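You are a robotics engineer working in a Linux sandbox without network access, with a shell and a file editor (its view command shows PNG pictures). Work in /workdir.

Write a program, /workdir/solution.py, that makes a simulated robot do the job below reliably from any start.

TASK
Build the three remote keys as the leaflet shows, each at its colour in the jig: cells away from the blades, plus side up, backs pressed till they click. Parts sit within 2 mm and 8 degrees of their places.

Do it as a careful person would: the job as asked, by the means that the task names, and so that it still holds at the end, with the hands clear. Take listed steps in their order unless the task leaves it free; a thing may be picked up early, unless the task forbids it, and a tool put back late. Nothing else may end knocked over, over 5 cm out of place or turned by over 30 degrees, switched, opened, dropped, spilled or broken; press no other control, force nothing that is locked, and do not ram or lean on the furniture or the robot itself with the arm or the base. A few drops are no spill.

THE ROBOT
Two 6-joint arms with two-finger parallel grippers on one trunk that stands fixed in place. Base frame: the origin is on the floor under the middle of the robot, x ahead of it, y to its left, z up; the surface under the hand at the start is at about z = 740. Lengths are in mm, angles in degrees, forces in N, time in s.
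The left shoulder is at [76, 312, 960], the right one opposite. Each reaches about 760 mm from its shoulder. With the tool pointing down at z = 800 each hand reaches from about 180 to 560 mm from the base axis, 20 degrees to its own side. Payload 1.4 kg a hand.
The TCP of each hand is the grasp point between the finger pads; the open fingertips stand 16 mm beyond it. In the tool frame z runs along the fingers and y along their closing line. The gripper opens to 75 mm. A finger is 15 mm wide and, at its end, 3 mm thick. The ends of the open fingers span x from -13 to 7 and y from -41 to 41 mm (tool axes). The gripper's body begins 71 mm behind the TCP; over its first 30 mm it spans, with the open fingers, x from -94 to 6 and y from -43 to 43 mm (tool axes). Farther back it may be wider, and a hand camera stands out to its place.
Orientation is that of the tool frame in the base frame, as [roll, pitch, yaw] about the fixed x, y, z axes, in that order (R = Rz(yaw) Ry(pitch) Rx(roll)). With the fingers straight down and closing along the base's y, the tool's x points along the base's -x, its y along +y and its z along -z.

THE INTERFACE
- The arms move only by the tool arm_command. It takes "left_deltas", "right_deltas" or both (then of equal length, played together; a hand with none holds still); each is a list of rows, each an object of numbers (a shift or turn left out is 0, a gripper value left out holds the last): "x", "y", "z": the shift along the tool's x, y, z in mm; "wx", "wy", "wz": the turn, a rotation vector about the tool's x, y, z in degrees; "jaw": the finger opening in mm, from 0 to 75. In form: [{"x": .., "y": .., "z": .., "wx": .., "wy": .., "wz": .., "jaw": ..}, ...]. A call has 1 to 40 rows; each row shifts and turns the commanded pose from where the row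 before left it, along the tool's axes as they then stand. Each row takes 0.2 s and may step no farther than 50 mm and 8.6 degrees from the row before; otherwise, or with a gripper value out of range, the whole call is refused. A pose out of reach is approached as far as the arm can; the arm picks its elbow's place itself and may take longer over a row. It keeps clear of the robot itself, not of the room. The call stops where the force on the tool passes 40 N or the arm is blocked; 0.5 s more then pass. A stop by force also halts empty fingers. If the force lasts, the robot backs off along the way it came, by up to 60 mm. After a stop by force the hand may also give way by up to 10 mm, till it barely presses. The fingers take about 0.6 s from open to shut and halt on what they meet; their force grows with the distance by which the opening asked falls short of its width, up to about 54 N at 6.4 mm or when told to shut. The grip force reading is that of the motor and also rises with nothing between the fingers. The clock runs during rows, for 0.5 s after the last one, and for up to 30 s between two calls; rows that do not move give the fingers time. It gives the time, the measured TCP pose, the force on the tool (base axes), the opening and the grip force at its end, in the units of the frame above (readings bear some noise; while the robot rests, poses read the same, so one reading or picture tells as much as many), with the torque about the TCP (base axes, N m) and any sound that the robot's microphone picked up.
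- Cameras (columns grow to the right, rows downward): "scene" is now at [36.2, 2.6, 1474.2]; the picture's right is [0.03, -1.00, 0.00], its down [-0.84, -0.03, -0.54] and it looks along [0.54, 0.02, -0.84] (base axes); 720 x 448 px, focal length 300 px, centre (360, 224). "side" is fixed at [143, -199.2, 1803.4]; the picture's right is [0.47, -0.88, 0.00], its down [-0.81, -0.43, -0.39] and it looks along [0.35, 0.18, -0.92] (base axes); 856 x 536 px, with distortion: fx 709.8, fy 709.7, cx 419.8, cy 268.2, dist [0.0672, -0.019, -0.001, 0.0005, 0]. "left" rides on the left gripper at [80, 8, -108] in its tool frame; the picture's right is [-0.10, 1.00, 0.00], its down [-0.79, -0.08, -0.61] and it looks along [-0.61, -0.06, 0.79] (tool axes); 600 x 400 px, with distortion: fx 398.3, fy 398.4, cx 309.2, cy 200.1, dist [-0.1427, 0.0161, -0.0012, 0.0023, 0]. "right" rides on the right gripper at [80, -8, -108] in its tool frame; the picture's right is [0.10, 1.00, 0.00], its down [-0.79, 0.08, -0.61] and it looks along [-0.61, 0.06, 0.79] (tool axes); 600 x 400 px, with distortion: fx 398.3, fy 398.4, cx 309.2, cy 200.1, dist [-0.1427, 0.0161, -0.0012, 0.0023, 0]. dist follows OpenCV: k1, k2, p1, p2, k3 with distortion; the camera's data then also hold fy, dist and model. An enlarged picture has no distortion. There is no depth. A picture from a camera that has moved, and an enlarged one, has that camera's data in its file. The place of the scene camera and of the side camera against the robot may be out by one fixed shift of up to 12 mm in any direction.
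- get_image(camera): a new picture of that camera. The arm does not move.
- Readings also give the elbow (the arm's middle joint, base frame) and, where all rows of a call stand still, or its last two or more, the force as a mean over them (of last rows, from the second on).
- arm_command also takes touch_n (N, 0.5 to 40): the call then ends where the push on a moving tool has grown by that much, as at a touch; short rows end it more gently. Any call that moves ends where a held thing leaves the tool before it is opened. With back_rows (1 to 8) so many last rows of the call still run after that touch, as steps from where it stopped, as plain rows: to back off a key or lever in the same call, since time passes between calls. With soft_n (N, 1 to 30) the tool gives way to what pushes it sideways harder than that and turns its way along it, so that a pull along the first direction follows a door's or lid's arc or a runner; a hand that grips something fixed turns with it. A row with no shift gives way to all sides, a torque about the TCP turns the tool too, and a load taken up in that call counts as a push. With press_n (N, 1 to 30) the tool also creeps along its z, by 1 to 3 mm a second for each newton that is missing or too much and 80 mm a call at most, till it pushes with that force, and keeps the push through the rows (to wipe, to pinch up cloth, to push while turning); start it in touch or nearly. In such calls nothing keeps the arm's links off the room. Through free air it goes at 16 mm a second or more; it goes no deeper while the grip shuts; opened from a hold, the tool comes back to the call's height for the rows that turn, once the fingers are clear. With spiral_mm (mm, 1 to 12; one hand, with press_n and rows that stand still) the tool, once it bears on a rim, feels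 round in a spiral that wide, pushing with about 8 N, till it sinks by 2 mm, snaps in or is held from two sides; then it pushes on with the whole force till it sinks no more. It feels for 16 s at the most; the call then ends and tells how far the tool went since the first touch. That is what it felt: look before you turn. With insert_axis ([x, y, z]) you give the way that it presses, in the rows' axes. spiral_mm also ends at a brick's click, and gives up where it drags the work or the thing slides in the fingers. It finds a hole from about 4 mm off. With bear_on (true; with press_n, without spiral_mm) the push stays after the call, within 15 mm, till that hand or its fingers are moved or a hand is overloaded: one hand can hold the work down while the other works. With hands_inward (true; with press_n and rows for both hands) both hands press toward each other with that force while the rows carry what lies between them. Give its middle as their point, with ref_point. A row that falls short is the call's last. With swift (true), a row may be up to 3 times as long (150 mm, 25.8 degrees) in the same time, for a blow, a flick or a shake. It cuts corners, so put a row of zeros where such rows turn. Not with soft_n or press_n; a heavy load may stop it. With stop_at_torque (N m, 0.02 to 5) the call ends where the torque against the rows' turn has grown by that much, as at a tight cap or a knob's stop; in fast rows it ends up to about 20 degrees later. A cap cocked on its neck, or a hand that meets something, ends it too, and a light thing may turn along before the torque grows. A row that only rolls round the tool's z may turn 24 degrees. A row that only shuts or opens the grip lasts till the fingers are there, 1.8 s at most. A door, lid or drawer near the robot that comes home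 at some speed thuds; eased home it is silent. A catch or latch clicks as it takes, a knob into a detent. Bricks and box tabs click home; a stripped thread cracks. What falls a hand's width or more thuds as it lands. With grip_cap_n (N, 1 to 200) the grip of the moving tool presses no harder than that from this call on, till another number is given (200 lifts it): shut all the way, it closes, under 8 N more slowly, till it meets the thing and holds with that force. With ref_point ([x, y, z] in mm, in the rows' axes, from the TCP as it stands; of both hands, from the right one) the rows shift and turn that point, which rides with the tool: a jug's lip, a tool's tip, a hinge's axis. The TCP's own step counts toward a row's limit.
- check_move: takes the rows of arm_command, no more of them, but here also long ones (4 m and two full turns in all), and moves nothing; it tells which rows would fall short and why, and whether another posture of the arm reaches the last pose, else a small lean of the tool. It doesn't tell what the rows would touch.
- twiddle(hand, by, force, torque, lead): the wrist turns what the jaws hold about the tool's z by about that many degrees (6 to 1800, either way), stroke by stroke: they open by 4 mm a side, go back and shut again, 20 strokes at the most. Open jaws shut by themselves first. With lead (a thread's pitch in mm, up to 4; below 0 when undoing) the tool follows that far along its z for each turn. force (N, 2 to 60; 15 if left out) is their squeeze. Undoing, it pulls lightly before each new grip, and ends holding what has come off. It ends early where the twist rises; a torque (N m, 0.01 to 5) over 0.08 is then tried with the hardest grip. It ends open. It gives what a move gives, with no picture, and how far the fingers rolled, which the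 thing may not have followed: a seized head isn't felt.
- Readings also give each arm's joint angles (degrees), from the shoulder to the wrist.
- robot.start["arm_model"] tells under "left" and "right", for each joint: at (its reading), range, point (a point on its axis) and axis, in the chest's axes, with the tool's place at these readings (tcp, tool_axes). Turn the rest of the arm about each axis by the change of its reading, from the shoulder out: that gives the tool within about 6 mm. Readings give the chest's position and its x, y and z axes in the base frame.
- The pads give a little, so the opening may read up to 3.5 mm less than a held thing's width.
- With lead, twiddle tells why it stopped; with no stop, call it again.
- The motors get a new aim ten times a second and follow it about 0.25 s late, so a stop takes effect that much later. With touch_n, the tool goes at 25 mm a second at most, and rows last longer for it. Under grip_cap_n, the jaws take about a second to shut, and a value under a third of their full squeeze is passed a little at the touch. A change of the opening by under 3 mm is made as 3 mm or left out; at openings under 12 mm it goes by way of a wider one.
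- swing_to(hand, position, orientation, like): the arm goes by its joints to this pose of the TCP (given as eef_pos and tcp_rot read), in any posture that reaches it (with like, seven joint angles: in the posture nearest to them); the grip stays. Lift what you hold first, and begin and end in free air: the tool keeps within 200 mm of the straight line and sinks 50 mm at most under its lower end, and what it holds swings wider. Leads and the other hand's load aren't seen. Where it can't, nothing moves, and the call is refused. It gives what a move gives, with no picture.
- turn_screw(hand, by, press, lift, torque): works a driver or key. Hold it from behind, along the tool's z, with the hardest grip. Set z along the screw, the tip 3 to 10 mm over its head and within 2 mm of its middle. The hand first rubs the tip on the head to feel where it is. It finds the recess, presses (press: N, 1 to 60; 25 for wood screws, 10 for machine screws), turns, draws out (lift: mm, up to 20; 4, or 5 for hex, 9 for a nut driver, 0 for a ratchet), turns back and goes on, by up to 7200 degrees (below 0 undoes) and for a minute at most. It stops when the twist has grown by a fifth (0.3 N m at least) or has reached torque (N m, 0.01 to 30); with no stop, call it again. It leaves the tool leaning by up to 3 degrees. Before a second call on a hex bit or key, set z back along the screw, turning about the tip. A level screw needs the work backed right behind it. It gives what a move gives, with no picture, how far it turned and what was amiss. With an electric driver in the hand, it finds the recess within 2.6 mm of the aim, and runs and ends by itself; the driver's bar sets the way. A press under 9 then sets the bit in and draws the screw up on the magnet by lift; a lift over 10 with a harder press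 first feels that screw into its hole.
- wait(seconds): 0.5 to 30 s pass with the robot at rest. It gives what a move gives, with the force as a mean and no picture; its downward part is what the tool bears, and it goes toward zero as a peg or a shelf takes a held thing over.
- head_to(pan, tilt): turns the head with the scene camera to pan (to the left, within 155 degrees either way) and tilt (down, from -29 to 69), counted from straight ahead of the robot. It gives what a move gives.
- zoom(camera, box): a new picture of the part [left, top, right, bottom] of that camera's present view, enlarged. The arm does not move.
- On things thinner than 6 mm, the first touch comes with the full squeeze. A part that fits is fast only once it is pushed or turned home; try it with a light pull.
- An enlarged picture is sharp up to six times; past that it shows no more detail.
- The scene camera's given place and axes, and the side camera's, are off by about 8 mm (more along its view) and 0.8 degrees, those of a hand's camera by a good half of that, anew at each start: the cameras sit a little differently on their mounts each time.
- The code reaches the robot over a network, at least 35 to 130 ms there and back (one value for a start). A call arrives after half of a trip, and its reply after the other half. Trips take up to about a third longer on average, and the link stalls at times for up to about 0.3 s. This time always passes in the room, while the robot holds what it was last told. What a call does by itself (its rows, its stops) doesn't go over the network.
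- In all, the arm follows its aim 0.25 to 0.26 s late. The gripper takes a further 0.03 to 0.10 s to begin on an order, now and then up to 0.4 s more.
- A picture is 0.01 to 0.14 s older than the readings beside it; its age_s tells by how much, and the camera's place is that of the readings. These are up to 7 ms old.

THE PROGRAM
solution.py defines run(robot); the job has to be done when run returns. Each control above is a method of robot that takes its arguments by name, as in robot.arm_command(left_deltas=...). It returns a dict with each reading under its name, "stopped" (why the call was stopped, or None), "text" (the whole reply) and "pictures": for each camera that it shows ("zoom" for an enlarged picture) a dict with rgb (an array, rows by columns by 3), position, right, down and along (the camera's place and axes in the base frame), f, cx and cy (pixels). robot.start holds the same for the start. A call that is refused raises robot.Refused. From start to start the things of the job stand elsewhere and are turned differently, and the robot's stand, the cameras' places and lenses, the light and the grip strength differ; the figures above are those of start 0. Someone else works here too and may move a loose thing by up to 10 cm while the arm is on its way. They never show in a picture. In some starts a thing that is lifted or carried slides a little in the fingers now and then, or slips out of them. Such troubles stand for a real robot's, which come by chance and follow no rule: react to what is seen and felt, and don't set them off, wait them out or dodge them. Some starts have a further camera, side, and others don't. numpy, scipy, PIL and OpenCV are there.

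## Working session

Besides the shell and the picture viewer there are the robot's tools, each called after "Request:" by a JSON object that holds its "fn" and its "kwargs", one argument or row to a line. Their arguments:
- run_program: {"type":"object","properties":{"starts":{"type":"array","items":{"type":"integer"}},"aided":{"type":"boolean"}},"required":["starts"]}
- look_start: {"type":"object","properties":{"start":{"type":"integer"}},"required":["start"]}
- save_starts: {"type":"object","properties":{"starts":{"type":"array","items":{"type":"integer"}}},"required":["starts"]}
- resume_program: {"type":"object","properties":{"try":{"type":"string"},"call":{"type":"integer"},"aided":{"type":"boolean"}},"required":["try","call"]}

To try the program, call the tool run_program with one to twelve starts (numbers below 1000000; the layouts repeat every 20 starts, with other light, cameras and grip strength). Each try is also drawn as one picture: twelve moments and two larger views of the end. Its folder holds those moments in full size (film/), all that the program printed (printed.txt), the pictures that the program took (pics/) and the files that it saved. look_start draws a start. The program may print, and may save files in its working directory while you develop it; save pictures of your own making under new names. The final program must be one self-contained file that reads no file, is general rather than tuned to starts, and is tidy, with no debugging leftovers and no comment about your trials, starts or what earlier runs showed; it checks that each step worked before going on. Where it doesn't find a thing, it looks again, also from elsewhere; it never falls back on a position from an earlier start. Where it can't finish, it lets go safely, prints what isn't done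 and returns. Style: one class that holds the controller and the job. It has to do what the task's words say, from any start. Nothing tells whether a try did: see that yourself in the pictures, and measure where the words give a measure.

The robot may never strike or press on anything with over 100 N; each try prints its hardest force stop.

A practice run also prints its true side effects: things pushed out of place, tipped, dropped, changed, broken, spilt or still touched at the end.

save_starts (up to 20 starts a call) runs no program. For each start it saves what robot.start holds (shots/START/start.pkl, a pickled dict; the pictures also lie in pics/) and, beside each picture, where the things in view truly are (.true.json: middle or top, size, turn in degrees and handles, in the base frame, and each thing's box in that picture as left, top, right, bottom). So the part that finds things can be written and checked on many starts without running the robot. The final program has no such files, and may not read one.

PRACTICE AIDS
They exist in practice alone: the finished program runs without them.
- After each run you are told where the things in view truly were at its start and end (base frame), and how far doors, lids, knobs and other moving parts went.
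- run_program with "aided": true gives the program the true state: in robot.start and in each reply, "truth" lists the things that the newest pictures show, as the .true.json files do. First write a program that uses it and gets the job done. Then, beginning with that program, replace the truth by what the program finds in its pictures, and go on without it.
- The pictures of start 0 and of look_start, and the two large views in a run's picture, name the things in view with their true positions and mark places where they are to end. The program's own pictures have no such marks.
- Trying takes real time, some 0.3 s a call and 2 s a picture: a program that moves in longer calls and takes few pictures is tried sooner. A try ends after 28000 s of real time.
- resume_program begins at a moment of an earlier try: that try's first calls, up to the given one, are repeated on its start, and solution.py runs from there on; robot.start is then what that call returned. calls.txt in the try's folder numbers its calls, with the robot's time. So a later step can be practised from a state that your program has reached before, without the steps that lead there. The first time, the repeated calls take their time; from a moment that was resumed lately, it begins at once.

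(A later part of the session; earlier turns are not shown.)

```bash
cd /workdir && sed -n 1,520p solution.py
```

```text
"""Builds three remote keys in their jig: shells, boards, cells, then backs pressed till they click.

Everything is located by fitting edge models of the parts to the pictures. The head camera gives the
layout; the hand cameras give the exact places, the hold on a part, and the error of the arm's own
readings. Units are mm, degrees and N; poses are 4x4 matrices.
"""
from itertools import chain, product
from types import SimpleNamespace

import cv2
import numpy as np
from numpy.linalg import inv, norm
from scipy.spatial import ConvexHull
from scipy.spatial.transform import Rotation


# ---------------------------------------------------------------- poses and the arm

MIRROR = {"right": 1, "left": -1}
JOINT_RANGE = np.array([[-148, 173], [-88, 118], [2, 175], [-88, 88], [2, 178], [-118, 118]])


def frame(x=0.0, y=0.0, z=0.0, roll=0.0, pitch=0.0, yaw=0.0):
    angles = np.radians([roll, pitch, yaw])
    (cr, cp, cy), (sr, sp, sy) = np.cos(angles), np.sin(angles)
    return np.array([[cy * cp, cy * sp * sr - sy * cr, cy * sp * cr + sy * sr, x],
                     [sy * cp, sy * sp * sr + cy * cr, sy * sp * cr - cy * sr, y],
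                     [-sp, cp * sr, cp * cr, z],
                     [0, 0, 0, 1]])


def twist(vector):
    """Pose (or poses) from a shift and a rotation vector."""
    vector = np.asarray(vector, float)
    pose = np.tile(np.eye(4), vector.shape[:-1] + (1, 1))
    pose[..., :3, :3] = Rotation.from_rotvec(vector[..., 3:], degrees=True).as_matrix()
    pose[..., :3, 3] = vector[..., :3]
    return pose


def offset(a, b):
    """Shift and rotation vector that lead from pose a to pose b, in the axes of a."""
    step = inv(a) @ b
    return np.r_[step[:3, 3], Rotation.from_matrix(step[:3, :3]).as_rotvec(degrees=True)]


def apply(pose, points):
    return points @ np.swapaxes(pose[..., :3, :3], -1, -2) + pose[..., None, :3, 3]


def heading(pose):
    return np.degrees(np.arctan2(pose[1, 0] - pose[0, 1], pose[0, 0] + pose[1, 1]))


def slope(pose):
    return np.degrees(np.arccos(np.clip(pose[2, 2], -1, 1)))


def forward(hand, q):
    """Pose of the TCP at the six joint angles q."""
    m = MIRROR[hand]
    return (frame(60, -300 * m, 960, yaw=m * q[0]) @ frame(20, pitch=q[1]) @ frame(z=264, pitch=q[2])
            @ frame(-60, 0, 245, pitch=q[3]) @ frame(z=74, roll=m * q[4])
            @ frame(roll=-90 * m, pitch=q[5]) @ frame(44, 0, 166.3))


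def inverse(hand, pose):
    """Joint angles for a pose of the TCP, or None where it is out of reach."""
    m = MIRROR[hand]
    wrist = (pose @ [-44, 0, -166.3, 1])[:3] - [60, -300 * m, 960]
    swing = np.degrees(np.arctan2(wrist[1], wrist[0]))
    local = frame(yaw=-swing) @ pose
    pitch = np.degrees(np.arctan2(local[0, 2], local[2, 2])) % 360
    side = np.degrees(np.arccos(np.clip(m * local[1, 2], -1, 1)))
    rest = frame(roll=m * side, pitch=pitch).T @ local @ frame(roll=90 * m)
    out = norm(wrist[:2]) - 20 - 74 * np.sin(np.radians(pitch))
    up = wrist[2] - 74 * np.cos(np.radians(pitch))
    upper, lower = 264, np.hypot(60, 245)
    cosine = (out ** 2 + up ** 2 - upper ** 2 - lower ** 2) / (2 * upper * lower)
    if abs(cosine) > 0.997:
        return None
    bend = np.arccos(cosine)
    shoulder = np.degrees(np.arctan2(out, up) - np.arctan2(lower * np.sin(bend), upper + lower * cosine))
    elbow = np.degrees(bend + np.arctan2(60, 245))
    q = np.array([m * swing, shoulder, elbow, pitch - shoulder - elbow, side,
                  np.degrees(np.arctan2(rest[0, 2], rest[0, 0]))])
    return q if np.all((q > JOINT_RANGE[:, 0] + 2) & (q < JOINT_RANGE[:, 1] - 2)) else None


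def jacobian(hand, q):
    """Shift and turn of the tool, in its own axes, for one degree of each joint."""
    pose = forward(hand, q)
    return np.array([offset(pose, forward(hand, q + 0.01 * e)) / 0.01 for e in np.eye(6)]).T


def bearing(hand, place):
    return np.degrees(np.arctan2(place[1] + 300 * MIRROR[hand], place[0] - 60))


def pointing_down(x, y, z, yaw=0.0, tilt=0.0):
    """A tool pose; with a tilt the fingers lean forward, about their closing line."""
    return frame(x, y, z, pitch=180 - tilt, yaw=yaw)


# ---------------------------------------------------------------- shapes
# A part's frame lies in the middle of its underside, with x toward the blade. A shape is a set of
# edge samples (point, tangent, colour step, visibility rule), a set of convex solids, its size (length,
# width, corner radius, height), some spots on its face that show its colour, and a spot to touch it at.

TABLE, TRAY_TOP, JIG_TOP, POST_TOP = 740.0, 746.0, 752.0, 755.0
NEST_PITCH, DOT_X, HOLDER_X, CELL_POST_X, POST_ROWS = 75.0, -52.0, -15.0, 65.8, (-64, 0, 64)
SHELL_FLOOR, SHELL_RIM, BOARD_TOP, HOLDER_RIM, CELL_TOP, BACK_LIP, BACK_TOP = 3.0, 8.0, 3.4, 7.0, 3.2, 1.8, 9.0
LEFT_POSTS = ((-45, 59.6, 19, 0), (CELL_POST_X, 11.7, 11.7, 5.85))  # x, length, width, corner radius
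RIGHT_POSTS = ((-45, 53.4, 14, 0), (45, 53.4, 21.4, 0))
COLOURS = ("red", "white", "blue")
TINT = {"red": (1, -0.5, -0.5), "blue": (-0.7, -0.3, 1), "white": (1, 1, 1), "green": (-0.4, 1, -0.6),
        "gold": (0.9, 0.3, -0.6), "black": (-0.3, -1, -0.3), "holder": (0.6, -1, 0.4),
        "jig": (1, -0.2, -0.2), "tray": (0.3, -1, -1), "pad": (1, -0.5, 0.8)}
ALWAYS, FAR_SIDE, NEAR_SIDE = 0, -1, 1


def edge(point, tangent, tint, rule=ALWAYS, either=False):
    """One sample. Its tint grows toward the left of the tangent, or either way."""
    return np.r_[point, tangent / norm(tangent), TINT[tint] / norm(TINT[tint]), rule, either]


def outline(length, width, radius, z, tint, at=(0, 0), rule=ALWAYS, hole=False, either=False, step=3.5):
    """Samples round a level rectangle with rounded corners."""
    samples = []
    for k, (a, b) in enumerate(((length, width), (width, length)) * 2):
        side = frame(*at, z, yaw=90 * k)
        straight, bends = int((b - 2 * radius) / step), int(np.ceil(1.57 * radius / step))
        spots = [frame(a / 2, (b - 2 * radius) * ((i + 0.5) / straight - 0.5)) for i in range(straight)]
        spots += [frame(a / 2 - radius, b / 2 - radius, yaw=90 * (i + 0.5) / bends) @ frame(radius)
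                  for i in range(bends)]
        for spot in spots:
            spot = side @ spot
            samples.append(edge(spot[:3, 3], spot[:3, 1] * (-1 if hole else 1), tint, rule, either))
    return samples


def circle(radius, z, tint, **options):
    return outline(2 * radius, 2 * radius, radius, z, tint, **{"step": 2.5, **options})


def prism(length, width, radius, bottom, top, at=(0, 0), yaw=0.0):
    """The ten bounding planes of an upright block with rounded corners."""
    angle = np.radians(np.arange(0, 360, 45))
    c, s = np.cos(angle), np.sin(angle)
    reach = (length / 2 - radius) * abs(c) + (width / 2 - radius) * abs(s) + radius
    planes = np.r_[np.c_[c, s, 0 * c, -reach], [[0, 0, 1, -top], [0, 0, -1, bottom]]]
    return planes @ inv(frame(*at, yaw=yaw))


def shape(edges, solids, size=None, face=(), touch=None):
    return SimpleNamespace(edges=np.array(edges), solids=np.array(solids), size=size,
                           face=[spot[:3] for spot in face], touch=touch)


def plate(length, width, thickness, tint, x=0.0):
    edges = outline(length, width, 0, -0.5, tint, (x, 0), FAR_SIDE, step=9)
    for a in (1, -1):
        for b in (1, -1):
            edges += circle(3.5, 1.1, "white", at=(x + a * (length / 2 - 6.4), b * (width / 2 - 6.4)), step=3)
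    return edges, [prism(length, width, 0, -thickness, -0.5, (x, 0))]


def jig_shape(colours):
    edges, solids = plate(141, 235, JIG_TOP - TABLE, "jig", 7)
    for y, colour in zip((NEST_PITCH, 0, -NEST_PITCH), colours):
        edges += circle(8, 0, colour or "white", at=(DOT_X, y), either=not colour)
        bars = [(15.4, 3.8, a * 26.3, b * 22.1) for a in (1, -1) for b in (1, -1)]
        bars += [(3.8, 15.2, 37.1, 16.3), (3.8, 15.2, 37.1, -16.3), (3.8, 47.9, -37.1, 0)]
        for length, width, a, b in bars:
            edges += outline(length, width, 0, 3.1, "white", (a, y + b), step=5)
            solids.append(prism(length, width, 0, 0, 3.1, (a, y + b)))
    return shape(edges, solids)


def tray_shape(posts):
    edges, solids = plate(189, 189, TRAY_TOP - TABLE, "tray")
    solids += [prism(length, width, radius, 0, POST_TOP - TRAY_TOP, (x, y))
               for x, length, width, radius in posts for y in POST_ROWS]
    return shape(edges, solids)


def shell_shape(colour):
    edges = (outline(68.2, 38.2, 7.4, SHELL_RIM, colour, rule=FAR_SIDE)
             + outline(68.2, 38.2, 7.4, 0.9, colour, rule=NEAR_SIDE)
             + outline(68.2, 38.2, 7.4, SHELL_RIM, "white", rule=NEAR_SIDE)
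             + outline(61.9, 31.9, 4.3, SHELL_RIM, "white", hole=True)
             + outline(38.3, 8.2, 0, 5.2, "white", (54.9, 0), either=True, step=9))
    for x in (-16, 0, 16):
        edges += outline(10.5, 18.5, 0, SHELL_FLOOR, colour, (x, 0), hole=True, step=5)
    solids = [prism(68, 38, 7.4, 0.9, SHELL_FLOOR - 0.2), prism(40, 8, 0, 3, 5.2, (54, 0))]
    for sign in (1, -1):
        solids += [prism(58, 3, 0, 1, SHELL_RIM, (0, 17.5 * sign)), prism(3, 28, 0, 1, SHELL_RIM, (32.5 * sign, 0))]
    return shape(edges, solids, (68, 38, 7.4, SHELL_RIM), outline(65, 35, 6, SHELL_RIM, colour), (8, 0, SHELL_FLOOR))


def board_shape():
    at = (HOLDER_X, 0)
    edges = (outline(60.6, 30.6, 4.4, BOARD_TOP, "green", rule=FAR_SIDE, step=4.5)
             + outline(60.6, 30.6, 4.4, 2.2, "green", rule=NEAR_SIDE, step=4.5)
             + outline(12, 10.9, 5.45, BOARD_TOP, "gold", (-14, 0), step=2)
             + outline(9, 3.2, 0, 4.7, "white", (9.2, 9.5), step=1.5)
             + outline(1.8, 21.7, 0, BOARD_TOP, "gold", (26, 0), step=1.8)
             + outline(10, 10, 0, 4.6, "holder", (16, 0), FAR_SIDE)
             + outline(10, 10, 0, BOARD_TOP, "holder", (16, 0), NEAR_SIDE))
    for radius, hole in ((12.4, False), (10.5, True)):
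        edges += circle(radius, HOLDER_RIM, "holder", at=at, rule=FAR_SIDE, hole=hole, step=7)
        edges += circle(radius, BOARD_TOP, "holder", at=at, rule=NEAR_SIDE, hole=hole, step=7)
    solids = [prism(60.6, 30.6, 4.4, 2.2, BOARD_TOP)]
    for yaw in range(0, 360, 45):
        solids.append(prism(1.9, 8, 0, 2.2, HOLDER_RIM, (frame(*at, yaw=yaw) @ frame(11.4))[:2, 3], yaw))
    face = outline(21, 26, 0, BOARD_TOP, "green", (13, 0))
    return shape(edges, solids, (60.6, 30.6, 4.4, HOLDER_RIM), face, (2, 0, BOARD_TOP))


def cell_shape(radius, dim=False):
    """A cell mirrors its surroundings: it is bright, but under the hand it may be dim."""
    edges = circle(radius, CELL_TOP, "white", step=1.6, either=dim)
    if dim:
        edges += circle(10, 0.2, "white", rule=NEAR_SIDE, either=True)
    face = circle(7, CELL_TOP, "white") + circle(3.5, CELL_TOP, "white")
    return shape(edges, [prism(19, 19, 9.5, 0, CELL_TOP)], (20, 20, 10, CELL_TOP), face, (0, 0, CELL_TOP))


def standing_shape(part):
    """A part that stands on its edge shows the top of its rim."""
    length, width, radius, thickness = part.shape.size
    thickness -= 2.4 * (part.kind == "back")
    edges = [edge((x, side * thickness / 2, z + width / 2), side * np.array([along, 0, up]), part.tint)
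             for x, z, _, along, up, *_ in outline(length, width, radius, 0, part.tint, step=1.4)
             for side in (1, -1) if z > width / 2 - 3.5]
    return shape(edges, [prism(length - 6, 1, 0, 0, width - 6)])


def blade_shape():
    edges = outline(38.3, 8.2, 0, 5.2, "white", (54.9, 0), either=True, step=2)
    return shape(edges, [prism(68, 38, 7.4, 0.9, SHELL_RIM)])


def back_shape(colour):
    edges = (outline(68.2, 38.15, 7.4, BACK_TOP - 1, colour, rule=FAR_SIDE)
             + outline(68.2, 38.15, 7.4, BACK_LIP, colour, rule=NEAR_SIDE)
             + outline(68.2, 38.15, 7.4, BACK_TOP - 1, "white", rule=NEAR_SIDE, step=6)
             + outline(65.5, 35.45, 6.05, BACK_TOP, "white", rule=NEAR_SIDE, step=7))
    face = outline(50, 20, 0, BACK_TOP, colour)
    solids = [prism(68, 38, 7.4, BACK_LIP, BACK_TOP - 1)]
    return shape(edges, solids, (68, 38, 7.4, BACK_TOP), face, (0, 0, BACK_TOP))


def shell_underside(colour):
    edges = (outline(68.2, 38.2, 7.4, SHELL_RIM - 0.5, colour, rule=FAR_SIDE)
             + outline(68.2, 38.2, 7.4, 0, colour, rule=NEAR_SIDE)
             + outline(38.3, 8.2, 0, 5.2, "white", (54.9, 0), either=True, step=5))
    for x in (-16, 0, 16):
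        edges += outline(10.2, 18.2, 0, SHELL_RIM, colour, (x, 0), hole=True, step=2.5)
    solids = [prism(68, 38, 7.4, 0, SHELL_RIM - 0.9), prism(40, 8, 0, 3, 5.2, (54, 0))]
    return shape(edges, solids, (68, 38, 7.4, SHELL_RIM), outline(55, 28, 4, SHELL_RIM, colour), (8, 0, SHELL_RIM))


def board_underside():
    edges = (outline(60.6, 30.6, 4.4, HOLDER_RIM - 2.2, "green", rule=FAR_SIDE)
             + outline(60.6, 30.6, 4.4, HOLDER_RIM - BOARD_TOP, "green", rule=NEAR_SIDE))
    for x in (-22, 0, 22):
        edges += outline(6, 18, 0, HOLDER_RIM, "pad", (x, 0), FAR_SIDE, step=2.5)
        edges += outline(6, 18, 0, HOLDER_RIM - 2.2, "pad", (x, 0), NEAR_SIDE, step=5)
    face = outline(22, 24, 0, HOLDER_RIM - 2.2, "green")
    solids = [prism(60.6, 30.6, 4.4, HOLDER_RIM - BOARD_TOP, HOLDER_RIM - 2.2)]
    return shape(edges, solids, (60.6, 30.6, 4.4, HOLDER_RIM), face, (0, 0, HOLDER_RIM))


def back_underside(colour):
    edges = (outline(68.2, 38.15, 7.4, BACK_TOP - BACK_LIP, colour, rule=FAR_SIDE)
             + outline(68.2, 38.15, 7.4, 1, colour, rule=NEAR_SIDE)
             + outline(68.2, 38.15, 7.4, BACK_TOP - BACK_LIP, "white", rule=NEAR_SIDE)
             + outline(58.4, 28.4, 2.6, BACK_TOP, "white", hole=True, step=2))
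    solids = [prism(68, 38, 7.4, 1, BACK_TOP - BACK_LIP)]
    return shape(edges, solids, (68, 38, 7.4, BACK_TOP), outline(64, 34, 6, 7.2, colour), (0, 0, 2))


def key_shape(colour):
    """A shell with its back on."""
    top = SHELL_RIM - BACK_LIP + BACK_TOP
    edges = (outline(68.2, 38.15, 7.4, top - 1, colour, rule=FAR_SIDE)
             + outline(68.2, 38.2, 7.4, 0.9, colour, rule=NEAR_SIDE)
             + outline(38.3, 8.2, 0, 5.2, "white", (54.9, 0), either=True, step=6))
    solids = [prism(68, 38, 7.4, 0.9, top - 1), prism(40, 8, 0, 3, 5.2, (54, 0))]
    return shape(edges, solids, (68, 38, 7.4, top), outline(50, 20, 0, top, colour), (0, 0, top))


def hull(corners):
    """The bounding planes of some points, repeated to a common number."""
    return np.resize(np.unique(ConvexHull(corners).equations.round(6), axis=0), (10, 4))


FINGER_OUTLINE = np.array([[-30.3, 0.87, -12], [-17.35, 0, 2], [-5.2, 0.05, 16], [5.2, 0.1, 16],
                           [5.8, 2.7, 16.2], [5.9, 7.53, -11.4], [6.3, 19.25, -40]])
FINGER_SECTIONS = ((16, -5.2, 2.7), (-11.4, -30, 7.6), (-66, -72, 31))  # z, rear x, thickness
FINGER_ROOM = ((16, -5, 2.7), (9, -12, 4), (0, -20, 5.5), (-10, -33, 8), (-24, -46, 13), (-40, -62, 19))
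HAND_ROOM = ((120, -95, 28), (135, -115, 28), (-98, -56, 84))  # x, z and half width that the camera and the body need


def gripper_shape(opening):
    """Both fingers and the gripper's body, in the tool's frame."""
    edges, solids = [], [prism(104, 150, 0, -101, -61, (-42, 0))]
    for sign in (1, -1):
        for piece in (FINGER_SECTIONS[:2], FINGER_SECTIONS[1:]):
            solids.append(hull([(x, sign * (opening / 2 + y), z) for z, rear, thickness in piece
                                for x in (5.8, rear) for y in (0, thickness)]))
        line = (FINGER_OUTLINE + [0, opening / 2, 0]) * [1, sign, 1]
        for a, b in zip(line, line[1:]):
            edges += [edge(a + t * (b - a), (a - b) * sign, "black") for t in np.linspace(0.2, 0.8, 5)]
    return shape(edges, solids)


def depth_inside(thing, points):
    """How deep each point lies in the thing's solids; below 0 it is outside by about that much."""
    local = np.c_[apply(inv(thing.pose), points), np.ones(len(points))]
    return -(thing.shape.solids @ local.T).max(1).min(0)


BLADE = blade_shape()
PLUS_UP, DIM_PLUS_UP = cell_shape(10), cell_shape(10, dim=True)
MINUS_UP, DIM_MINUS_UP = cell_shape(9.6), cell_shape(9.6, dim=True)


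def dim_shape(part):
    return DIM_PLUS_UP if part.shape is PLUS_UP else DIM_MINUS_UP if part.shape is MINUS_UP else part.shape


# ---------------------------------------------------------------- fitting shapes to pictures


def camera_pose(picture):
    u, _, v = np.linalg.svd(np.array([picture["right"], picture["down"], picture["along"]]).T)
    pose = frame(*picture["position"])
    pose[:3, :3] = u @ v
    return pose


def make_view(picture, camera, gains):
    image = cv2.GaussianBlur(np.asarray(picture["rgb"], np.float32), (0, 0), 0.7) * np.float32(gains)
    return SimpleNamespace(image=image, camera=camera, gradients={}, dist=picture.get("dist"),
                           focal=np.float32([picture["f"], picture.get("fy", picture["f"])]),
                           centre=np.float32([picture["cx"], picture["cy"]]) - 0.5,
                           size=np.array(image.shape[1::-1]))


def project(view, points):
    """Pixels of points that are given in the camera's frame."""
    flat = np.clip(points[..., :2] / np.maximum(points[..., 2:], 1), -1.3, 1.3)
    if view.dist is not None:
        k1, k2, p1, p2, k3 = view.dist
        x, y = flat[..., 0], flat[..., 1]
        r = x * x + y * y
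        radial = 1 + r * (k1 + r * (k2 + r * k3))
        flat = np.stack([x * radial + 2 * p1 * x * y + p2 * (r + 2 * x * x),
                         y * radial + 2 * p2 * x * y + p1 * (r + 2 * y * y)], -1)
    return flat * view.focal + view.centre


def project_edges(view, pose, edges):
    """Pixels and outward normals of the samples, at a pose (or poses) in the camera's frame."""
    pixels = project(view, apply(pose, edges[:, :3]))
    along = project(view, apply(pose, edges[:, :3] + edges[:, 3:6])) - pixels
    along /= np.sqrt(along[..., :1] ** 2 + along[..., 1:] ** 2) + 1e-6
    return pixels, np.stack([-along[..., 1], along[..., 0]], -1)


def sample(view, pixels):
    pixels = pixels.astype(np.float32)
    return cv2.remap(view.image, pixels[..., 0], pixels[..., 1], cv2.INTER_LINEAR, borderMode=cv2.BORDER_REPLICATE)


def facing(edges, eye):
    """Which samples their rule lets be seen from the eye (or eyes), given in the shape's frame."""
    ray = eye[..., None, :] - edges[:, :3]
    cosine = (ray[..., 0] * edges[:, 4] - ray[..., 1] * edges[:, 3]) / norm(ray, axis=-1)
    return (edges[:, 9] == ALWAYS) | (edges[:, 9] * (cosine - 0.05) > 0.05)


def openness(view, pose):
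    """Cosine of the angle between a pose's z and the line to the camera."""
    ray = view.camera[:3, 3] - pose[..., :3, 3]
    return (ray * pose[..., :3, 2]).sum(-1) / norm(ray, axis=-1)


def hides(thing, eye, points, margin):
    """Which points the thing, grown by the margin, hides from the eye."""
    back = inv(thing.pose)
    a = (thing.shape.solids @ (back @ np.r_[eye, 1]) - margin)[..., None].astype(np.float32)
    b = (thing.shape.solids @ np.c_[apply(back, points), np.ones(len(points))].T - margin).astype(np.float32)
    t = a / np.where(a == b, np.float32(1e-6), a - b)
    enter, leave = np.where(a >= b, t, 0).max(1), np.where(a < b, t, 1).min(1)
    return (np.maximum(enter, 0) < np.minimum(leave, 1)).any(0)


def overlaps(view, point, things):
    """Whether a point falls on one of the things in the picture."""
    eye = view.camera[:3, 3]
    return any(hides(thing, eye, [2 * point - eye], 1)[0] for thing in things)


def seen_edges(view, thing, others):
    """The samples of a thing that should show in the view."""
    eye, edges = view.camera[:3, 3], thing.shape.edges
    pixels = project(view, apply(inv(view.camera) @ thing.pose, edges[:, :3]))
    edges = edges[facing(edges, (inv(thing.pose) @ view.camera)[:3, 3])
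                  & np.all((pixels > 3) & (pixels < view.size - 4), 1)]
    for other in others:
        if len(edges) and other is not thing:
            edges = edges[~hides(other, eye, apply(thing.pose, edges[:, :3]), 0.1)]
    return edges[~hides(thing, eye, apply(thing.pose, edges[:, :3]), -0.7)]


def colours_at(view, pose, points, others):
    """The colours of those points of a thing that are in sight."""
    points = apply(pose, np.array(points, float))
    for other in others:
        points = points[~hides(other, view.camera[:3, 3], points, 0.1)] if len(points) else points
    pixels = project(view, apply(inv(view.camera), points))
    pixels = pixels[np.all((pixels > 0) & (pixels < view.size - 1), 1)]
    return sample(view, pixels[None])[0] if len(pixels) else np.zeros((0, 3))


def has_colour(view, part, others):
    """Whether most of the part's face shows its colour. White is any grey; a steep cell mirrors any colour."""
    red, green, blue = colours_at(view, part.pose, part.shape.face, others).T + 4
    hits = {"red": red > 1.4 * green, "blue": (blue > 1.35 * red) & (blue > 1.15 * green),
            "green": (green > 1.12 * red) & (green > 1.05 * blue),
            "white": np.max([red, green, blue], 0) < 1.25 * np.min([red, green, blue], 0)}[part.tint]
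    return hits.sum() >= 0.55 * len(hits) or (part.kind == "cell" and slope(part.pose) > 25)


def stands_out(view, part, others):
    """Whether a white part or a cell is brighter than what is round it, unlike a patch of some grey thing."""
    ring = np.array(outline(*np.add(part.shape.size[:3], [10, 10, 5]), 3, "white"))[:, :3]
    face = colours_at(view, part.pose, part.shape.face, others).mean(1)
    ring = colours_at(view, part.pose, ring, []).mean(1)
    return min(len(face), len(ring)) > 3 and np.percentile(face, 65) > 1.12 * np.percentile(ring, 65)


def ink(view, cell):
    """How strongly thin dark strokes stand out on the cell's face."""
    x, y = np.meshgrid(*[np.arange(-10, 10, 0.1)] * 2)
    face = sample(view, project(view, apply(inv(view.camera) @ cell.pose, np.stack([x, y, 0 * x + CELL_TOP], -1))))
    face = np.where(np.hypot(x, y) < 8, cv2.GaussianBlur(face.mean(2), (0, 0), 2), 0)
    plain = cv2.morphologyEx(face, cv2.MORPH_CLOSE, cv2.getStructuringElement(cv2.MORPH_ELLIPSE, (21, 21)))
    return np.percentile(((plain - face) / (plain + 20))[np.hypot(x, y) < 7], 95)


def edge_gaps(view, pixels, normals, edges, reach):
    """Way in pixels from each sample to the picture's best edge along its normal, and that edge's step."""
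    ways = np.arange(-reach - 1, reach + 1.01, 0.5)
    line = pixels[:, None] + ways[:, None] * normals[:, None]
    along = (normals[:, ::-1] * [1, -1])[:, None]
    colours = np.mean([sample(view, line + k * along) for k in (-1.5, 0, 1.5)], 0)
    changes, ways = colours[:, :-2] - colours[:, 2:], ways[1:-1]
    steps = np.where(edges[:, 10:] > 0, norm(changes, axis=2) - 1, (changes * edges[:, None, 6:9]).sum(2))
    before, peak, after = steps[:, :-2], steps[:, 1:-1], steps[:, 2:]
    merit = np.where((peak >= before) & (peak >= after), np.sqrt(np.maximum(peak - 2, 0)), 0)
    merit *= np.exp(-0.7 * (ways[1:-1] / reach) ** 2)
    best = np.arange(len(pixels)), merit.argmax(1)
    bend = np.minimum(before[best] - 2 * peak[best] + after[best], -1e-6)
    gaps = ways[1:-1][best[1]] + 0.25 * np.clip((before[best] - after[best]) / bend, -1, 1)
    return gaps, np.where(merit[best] > 0, peak[best], 0)


def agreement(view, thing, others, tolerance=0.8):
    """Share of the thing's samples that lie on an edge of the picture, and how many are in sight."""
    edges = seen_edges(view, thing, others)
    if len(edges) < 10:
        return 0.0, len(edges)
    gaps, steps = edge_gaps(view, *project_edges(view, inv(view.camera) @ thing.pose, edges), edges, 2)
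    return float(np.mean(np.minimum(steps / 4, 1) / (1 + (gaps / tolerance) ** 4))), len(edges)


def refine(view, things, spreads, others, anchor=None, camera_spread=None, reaches=(6, 4, 3, 2, 2)):
    """Moves the things, and the camera about the anchor pose, onto the picture's edges.

    A spread is a square root of the covariance that is allowed. Returns the information that the
    picture gave about the anchor.
    """
    anchor = view.camera if anchor is None else anchor
    mount = inv(anchor) @ view.camera
    roots = [np.zeros((6, 6)) if camera_spread is None else camera_spread] + [np.diag(s) for s in spreads]
    starts, state = [thing.pose for thing in things], np.zeros((len(roots), 6))

    def rates(slopes, points, pose):
        local = slopes @ pose[:3, :3]
        return np.c_[local, np.radians(np.cross(apply(inv(pose), points), local))]

    for turn, reach in enumerate(reaches):
        if turn in (0, 2):
            seen = [seen_edges(view, thing, others) for thing in things]
        rows, gaps, trust = [np.zeros((0, state.size))], [[]], [[]]
        for i, (thing, edges) in enumerate(zip(things, seen), 1):
            if len(edges):
                pose = inv(view.camera) @ thing.pose
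                points, (pixels, normals) = apply(pose, edges[:, :3]), project_edges(view, pose, edges)
                slopes = np.stack([((project(view, points + 0.1 * e) - pixels) * normals).sum(1) / 0.1
                                   for e in np.eye(3)], 1)
                block = np.zeros((len(edges), state.size))
                block[:, :6] = -rates(slopes, points, inv(mount)) @ roots[0]
                block[:, 6 * i:6 * i + 6] = rates(slopes, points, pose) @ roots[i]
                gap, step = edge_gaps(view, pixels, normals, edges, reach)
                rows.append(block)
                gaps.append(gap)
                trust.append(np.minimum(step / 10, 1))
        rows, gaps, trust = np.concatenate(rows), np.concatenate(gaps), np.concatenate(trust)
        change = np.zeros(state.size)
        for scale in (0.6 * reach, 0.35 * reach, 0.2 * reach):
            weighted = rows.T * (trust / (1 + ((gaps - rows @ change) / scale) ** 2))
            normal = weighted @ rows + np.eye(state.size)
            change = np.linalg.solve(normal, weighted @ gaps - state.ravel())
        state += change.reshape(-1, 6)
        view.camera = anchor @ twist(roots[0] @ state[0]) @ mount
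```

```bash
cd /workdir && sed -n 520,960p solution.py
```

```text
        view.camera = anchor @ twist(roots[0] @ state[0]) @ mount
        for thing, start, root, value in zip(things, starts, roots[1:], state[1:]):
            thing.pose = start @ twist(root @ value)
    unit = np.linalg.pinv(roots[0])
    return unit.T @ (inv(inv(normal)[:6, :6]) - np.eye(6)) @ unit


def is_gone(view, part, things):
    """Whether the part's place is in sight, and the part is not there."""
    trial, others = SimpleNamespace(**vars(part)), [thing for thing in things if thing is not part]
    refine(view, [trial], [FLAT], others)
    share, count = agreement(view, trial, others)
    return count > 10 + 0.08 * len(part.shape.edges) and (share < 0.4 or not has_colour(view, trial, others))


def is_lookalike(view, back, others):
    """Whether what has a back's outline shows the details of a shell, or of the back's other face."""
    for form in [shell_shape(back.tint), shell_underside(back.tint), back.faces[1]]:
        rival = SimpleNamespace(shape=form, pose=back.pose)
        refine(view, [rival], [FREE], others)
        if form is not back.shape and agreement(view, rival, others)[0] > 0.75:
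            return True
    return False


def blade_vote(view, shell, others):
    """Above 0 where the picture shows the blade at the shell's front end, below 0 where at its rear end."""
    ends = [agreement(view, SimpleNamespace(shape=BLADE, pose=shell.pose @ frame(yaw=yaw)), others, 1.5)
            for yaw in (0, 180)]
    return np.subtract(*[(share - 0.5) * count * (share > 0) for share, count in ends])


def gradient_map(view, level):
    """Colour gradients of the picture, made smaller by the given factor."""
    if level not in view.gradients:
        image = cv2.resize(view.image, None, fx=1 / level, fy=1 / level, interpolation=cv2.INTER_AREA)
        image = cv2.GaussianBlur(image, (0, 0), 1.0)
        pair = np.stack([cv2.Sobel(image, -1, 1, 0), cv2.Sobel(image, -1, 0, 1)], 2) / 8
        view.gradients[level] = np.pad(pair, ((1, 1), (1, 1), (0, 0), (0, 0)))
    return view.gradients[level]


def best_guesses(view, edges, poses, level, count, samples=60):
    """Indices of the few different poses (in the camera's frame) at which the edges match best."""
    edges = edges[np.unique(np.linspace(0, len(edges) - 1, samples).astype(int))].astype(np.float32)
    gradients, scores = gradient_map(view, level), []
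    for batch in np.array_split(poses.astype(np.float32), len(poses) // 1000 + 1):
        pixels, normals = project_edges(view, batch, edges)
        cells = np.clip((pixels + 0.5) / level + 1, 0, np.array(gradients.shape[1::-1]) - 1).astype(int)
        rise = np.einsum("nmdc,mc->nmd", gradients[cells[..., 1], cells[..., 0]], edges[:, 6:9])
        match = -(rise * normals).sum(2) / np.sqrt((rise ** 2).sum(2) + 4)
        match = np.where(edges[:, 10] > 0, abs(match), np.maximum(match, -0.5)) ** 3
        shown = facing(edges, inv(batch)[:, :3, 3])
        scores.append((match * shown).sum(1) / np.maximum(shown.sum(1), 1))
    order = np.argsort(-np.concatenate(scores))[:40 * count]
    pixels, chosen = project(view, apply(poses[order], edges[:, :3])), []
    for i in range(len(order)):
        if len(chosen) < count and all(abs(pixels[i] - pixels[k]).max() > 2 * level for k in chosen):
            chosen.append(i)
    return order[chosen]


def match(view, thing, others, poses, spread, level, count=5, merit=None):
    """Puts the thing at the best fit that begins at one of the poses, and returns its agreement."""
    results = []
    for i in best_guesses(view, thing.shape.edges, inv(view.camera) @ poses, level, count):
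        thing.pose = poses[i]
        refine(view, [thing], [spread], others, reaches=(3 * level, 2 * level, level + 2, 3, 2, 2))
        share = agreement(view, thing, others)[0]
        results.append((share + (merit(thing) if merit else 0), share, thing.pose))
    _, share, thing.pose = max(results, key=lambda result: result[0])
    return share


def blobs(view, tint, size, count, region, z):
    """Places in a region, at height z, where a patch of about that size stands out most by the tint."""
    x, y = np.meshgrid(np.arange(240, 840, 2.0), np.arange(-720, 620, 2.0))
    points = np.stack([x, y, 0 * x + z], -1)
    pixels = project(view, apply(inv(view.camera), points))
    inside = (np.all((pixels > 0) & (pixels < view.size - 1), -1) & region(points)).astype(np.float32)
    values = sample(view, pixels) @ np.float32(TINT[tint] / norm(TINT[tint]))

    def mean(width):
        return cv2.GaussianBlur(values * inside, (0, 0), width) / (cv2.GaussianBlur(inside, (0, 0), width) + 1e-6)

    contrast = (mean(size / 6) - mean(size / 2.5)) * inside
    peaks = (contrast == cv2.dilate(contrast, np.ones((9, 9)))) & (contrast > 2)
    return points[peaks][np.argsort(-contrast[peaks])[:count]]


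# ---------------------------------------------------------------- the controller and the job

FIXED = np.zeros(6)
FLAT = np.array([2, 2, 0.05, 0.05, 0.05, 3])
FREE = np.array([4, 4, 4, 10, 10, 8])
LEANING = np.array([0.7, 0.7, 0.3, 2, 2, 0.01])
SEEN = np.array([2, 2, 0.8, 2, 2, 3])
SEATED = np.array([0.8, 0.8, 0, 0, 0, 1.2])
ASKEW = np.array([2.5, 2.5, 1.2, 6, 6, 3])
HELD = np.array([1, 1, 1, 3, 3, 3])
GOOD_MATCH = 0.6
TIP, CAMERA = np.array([0, 0, 16, 1]), np.array([80, 0, -108, 1])  # in the tool's frame
BIAS_SIZES = np.r_[0.7, 1, 1, 2, 2, 2,  # zero points of the joints
                   12, 12, 3, 0.3, 0.3, 1,  # the head camera's idea of the room
                   3, 3, 3, 2, 2, 2,  # the wrist
                   1, 1, 1, 0.4, 0.4, 0.4,  # play, which changes as the arm moves
                   1, 1, 1]  # sag of the three pitching joints
JOINT_STIFFNESS = np.array([80, 80, 80, 10, 10, 10])  # N m / rad
JOINT_LAG = np.array([[-0.28, -1.4, -0.3, -0.65, -0.48, -0.38],  # by how much a joint stops short, either way
                      [0.3, 0.75, 0.5, 0.34, 0.5, 0.33]])
JOINT_STEP = np.array([0.06, 0.5, 0.3, 0.25, 0.4, 0.3])  # the least that a joint slips
JOINT_PLAY = np.array([0.11, 0.03, 0.01, 0.03, 0.06, 0.03])  # half of the backlash
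JOINT_FLEX = np.array([0.04, 0.05, 0.03, 0.03, 0.05, 0.01])  # share of the motor's lead by which a link yields
CARRY_HEIGHT = 795.0
TRUNK_ROOM = 215.0  # how far a hand's camera keeps from the trunk's axis
HELD_UP = 2.5  # a hand that stays this far above its goal rests on something
PATIENCE = 8  # how often a step may fail
ORDER = ("shell", "board", "cell", "back")
TURNING_TILT = -29  # of the hand, as it takes a part to turn it over
FITTING_TILTS = {"shell": 48, "board": 48, "cell": 48, "back": 33}  # the most, as it puts a part into its seat
MOUTH = 3.0  # height over its seat at which a part meets the rim
LEEWAY = {"shell": 1.8, "board": 1.4, "cell": 2.0}  # how far off its seat's middle a part may be seen
RELEASE_GAPS = {"shell": 12, "board": 2, "cell": 3, "back": 12}
GRIPS = {  # x, top, depth and width of what is gripped, the turns of the hand, and whether the part can be fitted so
    "shell": [(3, SHELL_RIM, 5.0, 38, (0, 180), True), (46, 5.2, 3.5, 8.2, (0, 180), False)],
    "board": [(HOLDER_X, HOLDER_RIM, 2.9, 24.8, (*range(54, 127, 9), *range(234, 307, 9)), True),
              (HOLDER_X, HOLDER_RIM, 2.9, 24.8, (*range(-40, 41, 20), *range(140, 221, 20)), False)],
    "overturned board": [(0, 4.8, 3.6, 30.6, (0, 180), True), (0, 4.8, 2.2, 60.6, (90, 270), False)],
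    "cell": [(0, CELL_TOP, 3.0, 20, range(0, 360, 10), True)],
    "back": [(0, BACK_TOP - 1, 4.5, 38, (0, 180), True), (0, BACK_TOP - 1, 4.5, 68, (90, 270), True)]}


def above(tool, height=CARRY_HEIGHT):
    """The pose drawn up and back till the fingertips are at that height."""
    way = [0, 0, 0.4] - tool[:3, 2]
    return frame(*way * max(height - (tool @ TIP)[2], 0) / way[2]) @ tool


def fingertips(tool, opening):
    """The corners of the fingers' ends."""
    return apply(tool, np.array([(x, y * opening / 2, TIP[2]) for x in (-5.2, 5.2) for y in (-1, 1)]))


def new_part(kind, tint, *faces):
    """A part, with the shapes that it shows when it lies the right way up and upside down."""
    return SimpleNamespace(kind=kind, tint=tint, faces=faces, shape=faces[0], pose=None, spread=FREE, last=None)


def overturned(part):
    return part.shape is part.faces[1]


def top_of(part):
    return (part.pose @ [0, 0, part.shape.size[3], 1])[:3]


def rim_of(part, z=0.0):
    return np.array(outline(*part.shape.size[:3], z, "white"))[:, :3]


def lowest(arm, tool):
    """Height of the lowest point of the fingers and of the part that they hold."""
    return np.vstack([apply(tool @ arm.hold, rim_of(arm.part)), fingertips(tool, arm.width)])[:, 2].min()


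class KeyBuilder:
    def __init__(self, robot):
        self.robot, self.reading = robot, robot.start
        self.rng = np.random.default_rng(0)
        self.head = self.jig = None
        self.fixtures, self.nests, self.phantoms, self.misses, self.swept = [], {}, [], [], []
        self.clicked, self.hardest_push = False, 23
        self.built, self.closed = {colour: {} for colour in COLOURS}, set()
        self.gains = dict.fromkeys(("scene", *MIRROR), 1.0)
        self.parts = ([new_part("shell", c, shell_shape(c), shell_underside(c)) for c in COLOURS]
                      + [new_part("board", "green", board_shape(), board_underside()) for _ in COLOURS]
                      + [new_part("back", c, back_shape(c), back_underside(c)) for c in COLOURS]
                      + [new_part("cell", "white", PLUS_UP, MINUS_UP) for _ in COLOURS])
        self.arms = {hand: self.new_arm(hand) for hand in MIRROR}

    # ------------------------------------------------------------ finding things

    def things(self):
        return self.fixtures + [part for part in self.parts if part.pose is not None]

    def head_view(self):
        """The whole work top with both arms out of the way, put together from eight enlarged pictures."""
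        for arm in self.arms.values():
            self.park(arm)
        whole = self.robot.get_image(camera="scene")["pictures"]["scene"]
        height, width = whole["rgb"].shape[:2]
        w, h = np.array([width, height]) * whole["f"] / 1800
        rows = []
        for j in (-1, 0):
            rows.append([])
            for i in (-2, -1, 0, 1):
                left, top = whole["cx"] + i * w, whole["cy"] + j * h
                box = [float(side) for side in (left, top, left + w, top + h)]
                tile = self.robot.zoom(camera="scene", box=box)["pictures"]["zoom"]
                k = 1800 / tile["f"]
                warp = np.array([[k, 0, -i * width - k * tile["cx"]], [0, k, -j * height - k * tile["cy"]]])
                rows[-1].append(cv2.warpAffine(np.float32(tile["rgb"]), warp, (width, height),
                                               borderMode=cv2.BORDER_REPLICATE))
        picture = {"rgb": np.vstack([np.hstack(row) for row in rows]), "f": 1800, "cx": 2 * width, "cy": height}
        return make_view(picture, camera_pose(tile) if self.head is None else self.head, self.gains["scene"])

    def find_fixture(self, view, form, centre, spans):
        """Searches for a fixture round a pose, within one span of x, y and yaw after the other."""
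        best, found = 0.5, None
        for x, y, yaw in spans:
            if best < 0.75:
                fixture, span = SimpleNamespace(shape=form, pose=None, spread=FIXED), np.array([x, y, 0, 0, 0, yaw])
                poses = centre @ twist(self.rng.uniform(-span, span, (180 * x, 6)))
                poses = poses[best_guesses(view, form.edges[:100], inv(view.camera) @ poses, 12, 8)]
                poses = np.resize(poses, (4000, 4, 4)) @ twist(self.rng.normal(size=(4000, 6)) * [5, 5, 0, 0, 0, 2])
                share = match(view, fixture, [], poses, np.array([10, 10, 12, 1, 1, 4]), 5, 4)
                if share > best:
                    best, found = share, fixture
        return found

    def find_fixtures(self, view):
        """Finds the jig and the trays, reads the nests' colours, and trues the head camera up on them."""
        jig = self.find_fixture(view, jig_shape([None] * 3), frame(520, 0, JIG_TOP), [(160, 260, 16)] * 3)
        if jig is None:
            return False
        self.fixtures = [jig] + [self.find_fixture(view, tray_shape(posts), jig.pose @ frame(25, y, TRAY_TOP - JIG_TOP),
                                                   [(15, 15, 2), (60, 60, 8), (160, 120, 16)])
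                                 for posts, y in ((LEFT_POSTS, 245), (RIGHT_POSTS, -245))]
        if None in self.fixtures:
            return False
        corners = np.array([[x, y, 0] for x in (-80, 80) for y in (-80, 80)])
        ground = np.vstack([apply(f.pose, corners + [0, 0, TABLE - z])
                            for f, z in zip(self.fixtures, (JIG_TOP, TRAY_TOP, TRAY_TOP))])
        centre = ground.mean(0)
        rise = np.degrees(np.linalg.lstsq((ground - centre)[:, :2], (ground - centre)[:, 2], rcond=None)[0])
        level = frame(*centre[:2], TABLE, roll=-rise[1], pitch=rise[0]) @ frame(*-centre)
        view.camera = level @ view.camera
        for fixture, z in zip(self.fixtures, (JIG_TOP, TRAY_TOP, TRAY_TOP)):
            fixture.pose = frame(*(level @ fixture.pose)[:2, 3], z, yaw=heading(fixture.pose))
        self.jig = jig
        self.balance("scene", view, [])
        rows = (NEST_PITCH, 0, -NEST_PITCH)
        dots = apply(inv(view.camera) @ self.jig.pose, np.array([[DOT_X, y, 0] for y in rows]))
        blueness = sample(view, project(view, dots)[None])[0] @ [-1, 0, 1]
        colours = [COLOURS[rank] for rank in np.argsort(np.argsort(blueness))]
        self.jig.shape = jig_shape(colours)
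        refine(view, self.fixtures, [FLAT * [1, 1, 0, 0, 0, 1]] * 3, self.fixtures,
               camera_spread=np.diag([5, 5, 5, 0.5, 0.5, 0.1]))
        self.head = view.camera
        self.nests = {colour: self.jig.pose @ frame(y=y) for colour, y in zip(colours, rows)}
        return True

    def balance(self, camera, view, others):
        """Sets a camera's gains so that the jig looks a middle grey."""
        spots = [(x, y, 0) for x in range(-40, 70, 15) for y in range(-100, 101, 20)]
        grey = np.median(colours_at(view, self.jig.pose, spots, others), 0)
        gains = np.clip(130, 0.8 * grey.mean(), 1.4 * grey.mean()) / grey
        view.image, view.gradients = view.image * gains, {}
        self.gains[camera] = self.gains[camera] * gains

    def ground(self, x, y):
        """Height of the table, or of the fixture on it, at a place."""
        for z in (POST_TOP, JIG_TOP, TRAY_TOP):
            if any(depth_inside(fixture, np.array([[x, y, z - 1]]))[0] > 0 for fixture in self.fixtures):
                return z
        return TABLE

    def lay_flat(self, view, part, others, share):
        """Takes the part as lying flat on the table or a fixture if the picture agrees with that."""
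        eye, top, yaw = view.camera[:3, 3], top_of(part), heading(part.pose)
        best, part.spread = share - 0.08, FREE
        for level in (POST_TOP, JIG_TOP, TRAY_TOP, TABLE):
            z = level - (6 if (part.kind, level) == ("back", POST_TOP) and not overturned(part) else 0)
            x, y, _ = eye + (top - eye) * (z + part.shape.size[3] - eye[2]) / (top[2] - eye[2])
            spot = np.array([[x, y, level + 2.5]])
            if self.ground(x, y) == level and all(depth_inside(other, spot)[0] < 0 for other in others):
                for form in (PLUS_UP, MINUS_UP) if part.kind == "cell" else (part.shape,):
                    flat = SimpleNamespace(shape=form, pose=frame(x, y, z, yaw=yaw))
                    refine(view, [flat], [FLAT], others, reaches=(3, 2, 2))
                    flat_share = agreement(view, flat, others)[0]
                    if flat_share > best + 0.1 * (part.spread is FLAT):
                        best, part.shape, part.pose, part.spread = flat_share, form, flat.pose, FLAT
                if part.spread is FLAT:
                    return best
        return share

    def guesses(self, view, part, centre, shift, n):
        """Poses in which the part might lie, with its top near the centre."""
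        lean = self.rng.uniform(0, 1, n) ** 2 * (80 if part.kind == "cell" else 25)
        way = self.rng.uniform(0, 2 * np.pi, n)
        tops = centre + self.rng.normal(size=(n, 3)) * [shift, shift, 0]
        turns = np.outer(self.rng.uniform(-180, 180, n), np.eye(6)[5])
        poses = twist(np.c_[tops, lean * np.cos(way), lean * np.sin(way), 0 * way]) @ twist(turns)
        return poses[openness(view, poses) > 0.25] @ frame(z=-part.shape.size[3])

    def rivals(self, part):
        """The known parts of the same colour."""
        return [other for other in self.parts
                if other is not part and other.pose is not None and other.tint == part.tint]

    def on_jig(self, points):
        return np.all(abs(apply(inv(self.jig.pose), points) - [7, 0, 0]) < [68, 115, 50], -1)

    def lying_matches(self, view, part, others, near):
        """Fits the part where it was last, where its colour stands out, and in the nests."""
        small = part.kind == "cell"
        size, count = (20, 36) if small else (50, 12 if part.tint == "white" else 6)
        spots = [] if part.last is None else [part.last]
        spots += [spot for spot in blobs(view, part.tint, size, count, lambda points: ~self.on_jig(points), POST_TOP)
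                  if not overlaps(view, spot, self.rivals(part))]
        spots += list(blobs(view, part.tint, size, count, self.on_jig, JIG_TOP + part.shape.size[3] + 5))
        spots += [(nest @ [HOLDER_X * small, 0, SHELL_RIM, 1])[:3] for nest in self.nests.values()]
        faces = [part.shape] if small or part.last is None else part.faces
        for spot, face in product(filter(near, spots), faces):
            trial = SimpleNamespace(**{**vars(part), "shape": face})
            level = int(np.clip(view.focal[0] / norm(spot - view.camera[:3, 3]) * (1 if small else 2), 2, 5))
            poses = self.guesses(view, part, spot, 2.5 if small else 4, 1500 if small else 5000)
            share = match(view, trial, others, poses, FREE, level, 3, lambda thing: -slope(thing.pose) / 500)
            if part.kind in ("shell", "board") and share > 0.3:
                share = match(view, trial, others, trial.pose @ [frame(), frame(yaw=180)], FREE, 2, 2,
                              lambda thing: part.kind == "shell" and blade_vote(view, thing, others) / 200)
            if share > 0.5 - 0.15 * small:
                share = self.lay_flat(view, trial, others, share)
                if small and trial.spread is FREE:
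                    share -= 0.15 + min(slope(trial.pose), 90 if part.last is None else 25) / 200
                if part.tint != "white" or (share > 0.85 and not small) or stands_out(view, trial, others):
                    yield share, trial

    def leaning_matches(self, view, cell, others, near):
        """Fits a cell that leans on a post, on its tray's edge, or on a side of the jig, against which it is dim."""
        tray, ring = self.fixtures[1].pose, [frame(yaw=yaw) @ frame(5.85) for yaw in range(0, 360, 6)]
        walls = [(tray @ frame(CELL_POST_X, y) @ ring, POST_TOP - TRAY_TOP, 0.9, False) for y in POST_ROWS]
        for top, halves, weight, dim in ((self.jig.pose @ frame(7), (70.5, 117.5), 0.8, True),
                                         (tray, (94.5, 94.5), 0.75, False)):
            for k, (out, half) in enumerate((halves, halves[::-1]) * 2):
                side = top @ frame(z=TABLE - top[2, 3], yaw=90 * k)
                walls.append(([side @ frame(out, y) for y in np.arange(-half, half)], top[2, 3] - TABLE, weight, dim))
        for feet, height, weight, dim in walls:
            leans = [frame(height / np.tan(lean), pitch=np.degrees(lean)) @ frame(-10)
                     for lean in np.arange(np.arcsin(height / 20), 1.15, 0.05)]
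            poses = np.reshape([foot @ leans for foot in feet if near(foot[:3, 3])], (-1, 4, 4))
            poses = poses[openness(view, poses) > (0.45 if dim else 0.15)]
            if len(poses):
                trial = SimpleNamespace(shape=dim_shape(cell) if dim else cell.shape)
                share = weight * match(view, trial, others, poses, LEANING, 2, 4)
                yield share, SimpleNamespace(**{**vars(cell), "pose": trial.pose, "spread": LEANING})

    def standing_matches(self, view, part):
        """Fits the part, on its edge, to specks of its colour that belong to no known part and weren't swept yet."""
        def region(points):
            return np.all(abs(apply(inv(self.jig.pose), points) + [30, 0, 0]) < [200, 450, 50], -1)

        length, height, _, thickness = part.shape.size
        trial, known = SimpleNamespace(shape=standing_shape(part)), self.things()[len(self.fixtures):]
        across = np.array([(0, y * thickness, height) for y in (0, -1.1, 1.1)])
        turns = twist(np.outer(self.rng.uniform(-90, 90, 8000), np.eye(6)[5]))
        draws = turns @ twist(self.rng.normal(size=(8000, 6)) * [length / 5, 3.5, 0, 0, 0, 0])
        for spot in blobs(view, part.tint, 3 * thickness, 150, region, TRAY_TOP + height):
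            if not overlaps(view, spot, known) and all(norm((spot - place)[:2]) > 12 for place in self.swept):
                share = match(view, trial, [], frame(*spot[:2], self.ground(*spot[:2])) @ draws, FLAT, 1, 2)
                pixels = project(view, apply(inv(view.camera) @ trial.pose, across))
                rim, *beside = sample(view, pixels[None])[0] @ TINT[part.tint] / norm(TINT[part.tint])
                yield share * min(1 + (rim - max(beside)) / 200, 1.5), trial.pose

    def suspicion(self, part):
        """By how much less a match counts: far from the work, or where an earlier one came to nothing."""
        top = top_of(part)
        gap = min(z - self.ground(x, y) for x, y, z in apply(part.pose, rim_of(part)[::4]))
        x, y, _, _ = inv(self.jig.pose) @ [*top, 1]
        far = 250 if part.kind == "back" else 200
        if abs(y) > 540 or x > far + 90 or gap > 25 or top[2] < self.ground(*top[:2]) - 7:
            return 1
        remote = x > far or abs(y) > 470 or (part.last is not None and norm(top - part.last) > 130)
        return 0.1 * (remote + sum(kind == part.kind and norm(top - spot) < 5 for kind, spot in self.phantoms))

    def shows_through(self, view, trial, others):
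        """Whether a board is plainly seen, though the match would hide it."""
        boards = [key["board"] for key in self.built.values() if "board" in key]
        return any(agreement(view, board, others)[0] > 0.7
                   and hides(trial, view.camera[:3, 3], apply(board.pose, board.shape.edges[:, :3]), 1).mean() > 0.5
                   for board in boards)

    def is_mistaken(self, view, trial, rivals, others):
        """Whether a match is mostly hidden, has the wrong looks, or is really that of a known part."""
        top = top_of(trial)
        level = top[2] + (3 if trial.kind == "cell" else -3)
        higher = [rival for rival in rivals if rival.kind != trial.kind and top_of(rival)[2] > level]
        return (overlaps(view, top, higher)
                or any(rival.kind == trial.kind and norm((top_of(rival) - top)[:2]) < 12 for rival in rivals)
                or agreement(view, trial, others)[1] < 0.25 * len(trial.shape.edges)
                or (trial.kind in ("shell", "back") and self.shows_through(view, trial, others))
                or not has_colour(view, trial, others) or (trial.kind == "back" and is_lookalike(view, trial, others)))

    def find(self, view, part, others, reach=np.inf):
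        """Searches the view for the part, within reach of where it was, and puts it at the best good match."""
        def near(spot):
            return part.last is None or norm(spot - part.last) < reach

        best, others = 0, [other for other in others if other is not part]
        leaning = self.leaning_matches(view, part, others, near) if part.kind == "cell" else ()
        for share, trial in chain(self.lying_matches(view, part, others, near), leaning):
            share -= self.suspicion(trial)
            if (share > max(best, 0.45 if trial.spread is LEANING else GOOD_MATCH)
                    and not self.is_mistaken(view, trial, self.rivals(part), others)):
                best, part.shape, part.pose, part.spread = share, trial.shape, trial.pose, trial.spread
                if best > (0.9 if part.kind == "cell" else 0.85):
                    break
        return best

    def track(self, view, part, close=False):
        """Fits the part where it was last seen, or searches round there. Tells whether it was found.

        Close to the fingers their shadow spoils the picture, and the earlier pose counts for more.
        A steep part that is seen edge-on keeps its pose.
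        """
        others = [other for other in view.others if other is not part]
        ways = [(dim_shape(part), part.spread / 12, 0.4), (part.shape, part.spread, 0.4),
                (dim_shape(part), part.spread, 0.55)]
        for form, spread, least in ways[not close:2 + (part.kind == "cell")]:
            trial = SimpleNamespace(**{**vars(part), "shape": form})
            refine(view, [trial], [spread], others)
            share = agreement(view, trial, others)[0]
            stayed = norm(offset(part.pose, trial.pose)) < 1.5
            if share > (least if stayed else 0.65) and (spread is not part.spread or has_colour(view, trial, others)):
                part.pose = trial.pose
                if part.spread is FREE:
                    self.lay_flat(view, part, others, share)
                if part.kind == "shell" and blade_vote(view, part, others) < -12:
                    part.pose = part.pose @ frame(yaw=180)
                break
        else:
            if slope(part.pose) < 25 or openness(view, part.pose) > 0.3:
                self.lose(part)
                self.find(view, part, others, 30)
        part.spread = FLAT if part.spread is FLAT else SEEN
        return part.pose is not None

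    def lose(self, part):
        """Forgets where a part is; a key that had it must be built anew from there."""
        part.last, part.pose = top_of(part), None
        for key in self.built.values():
```

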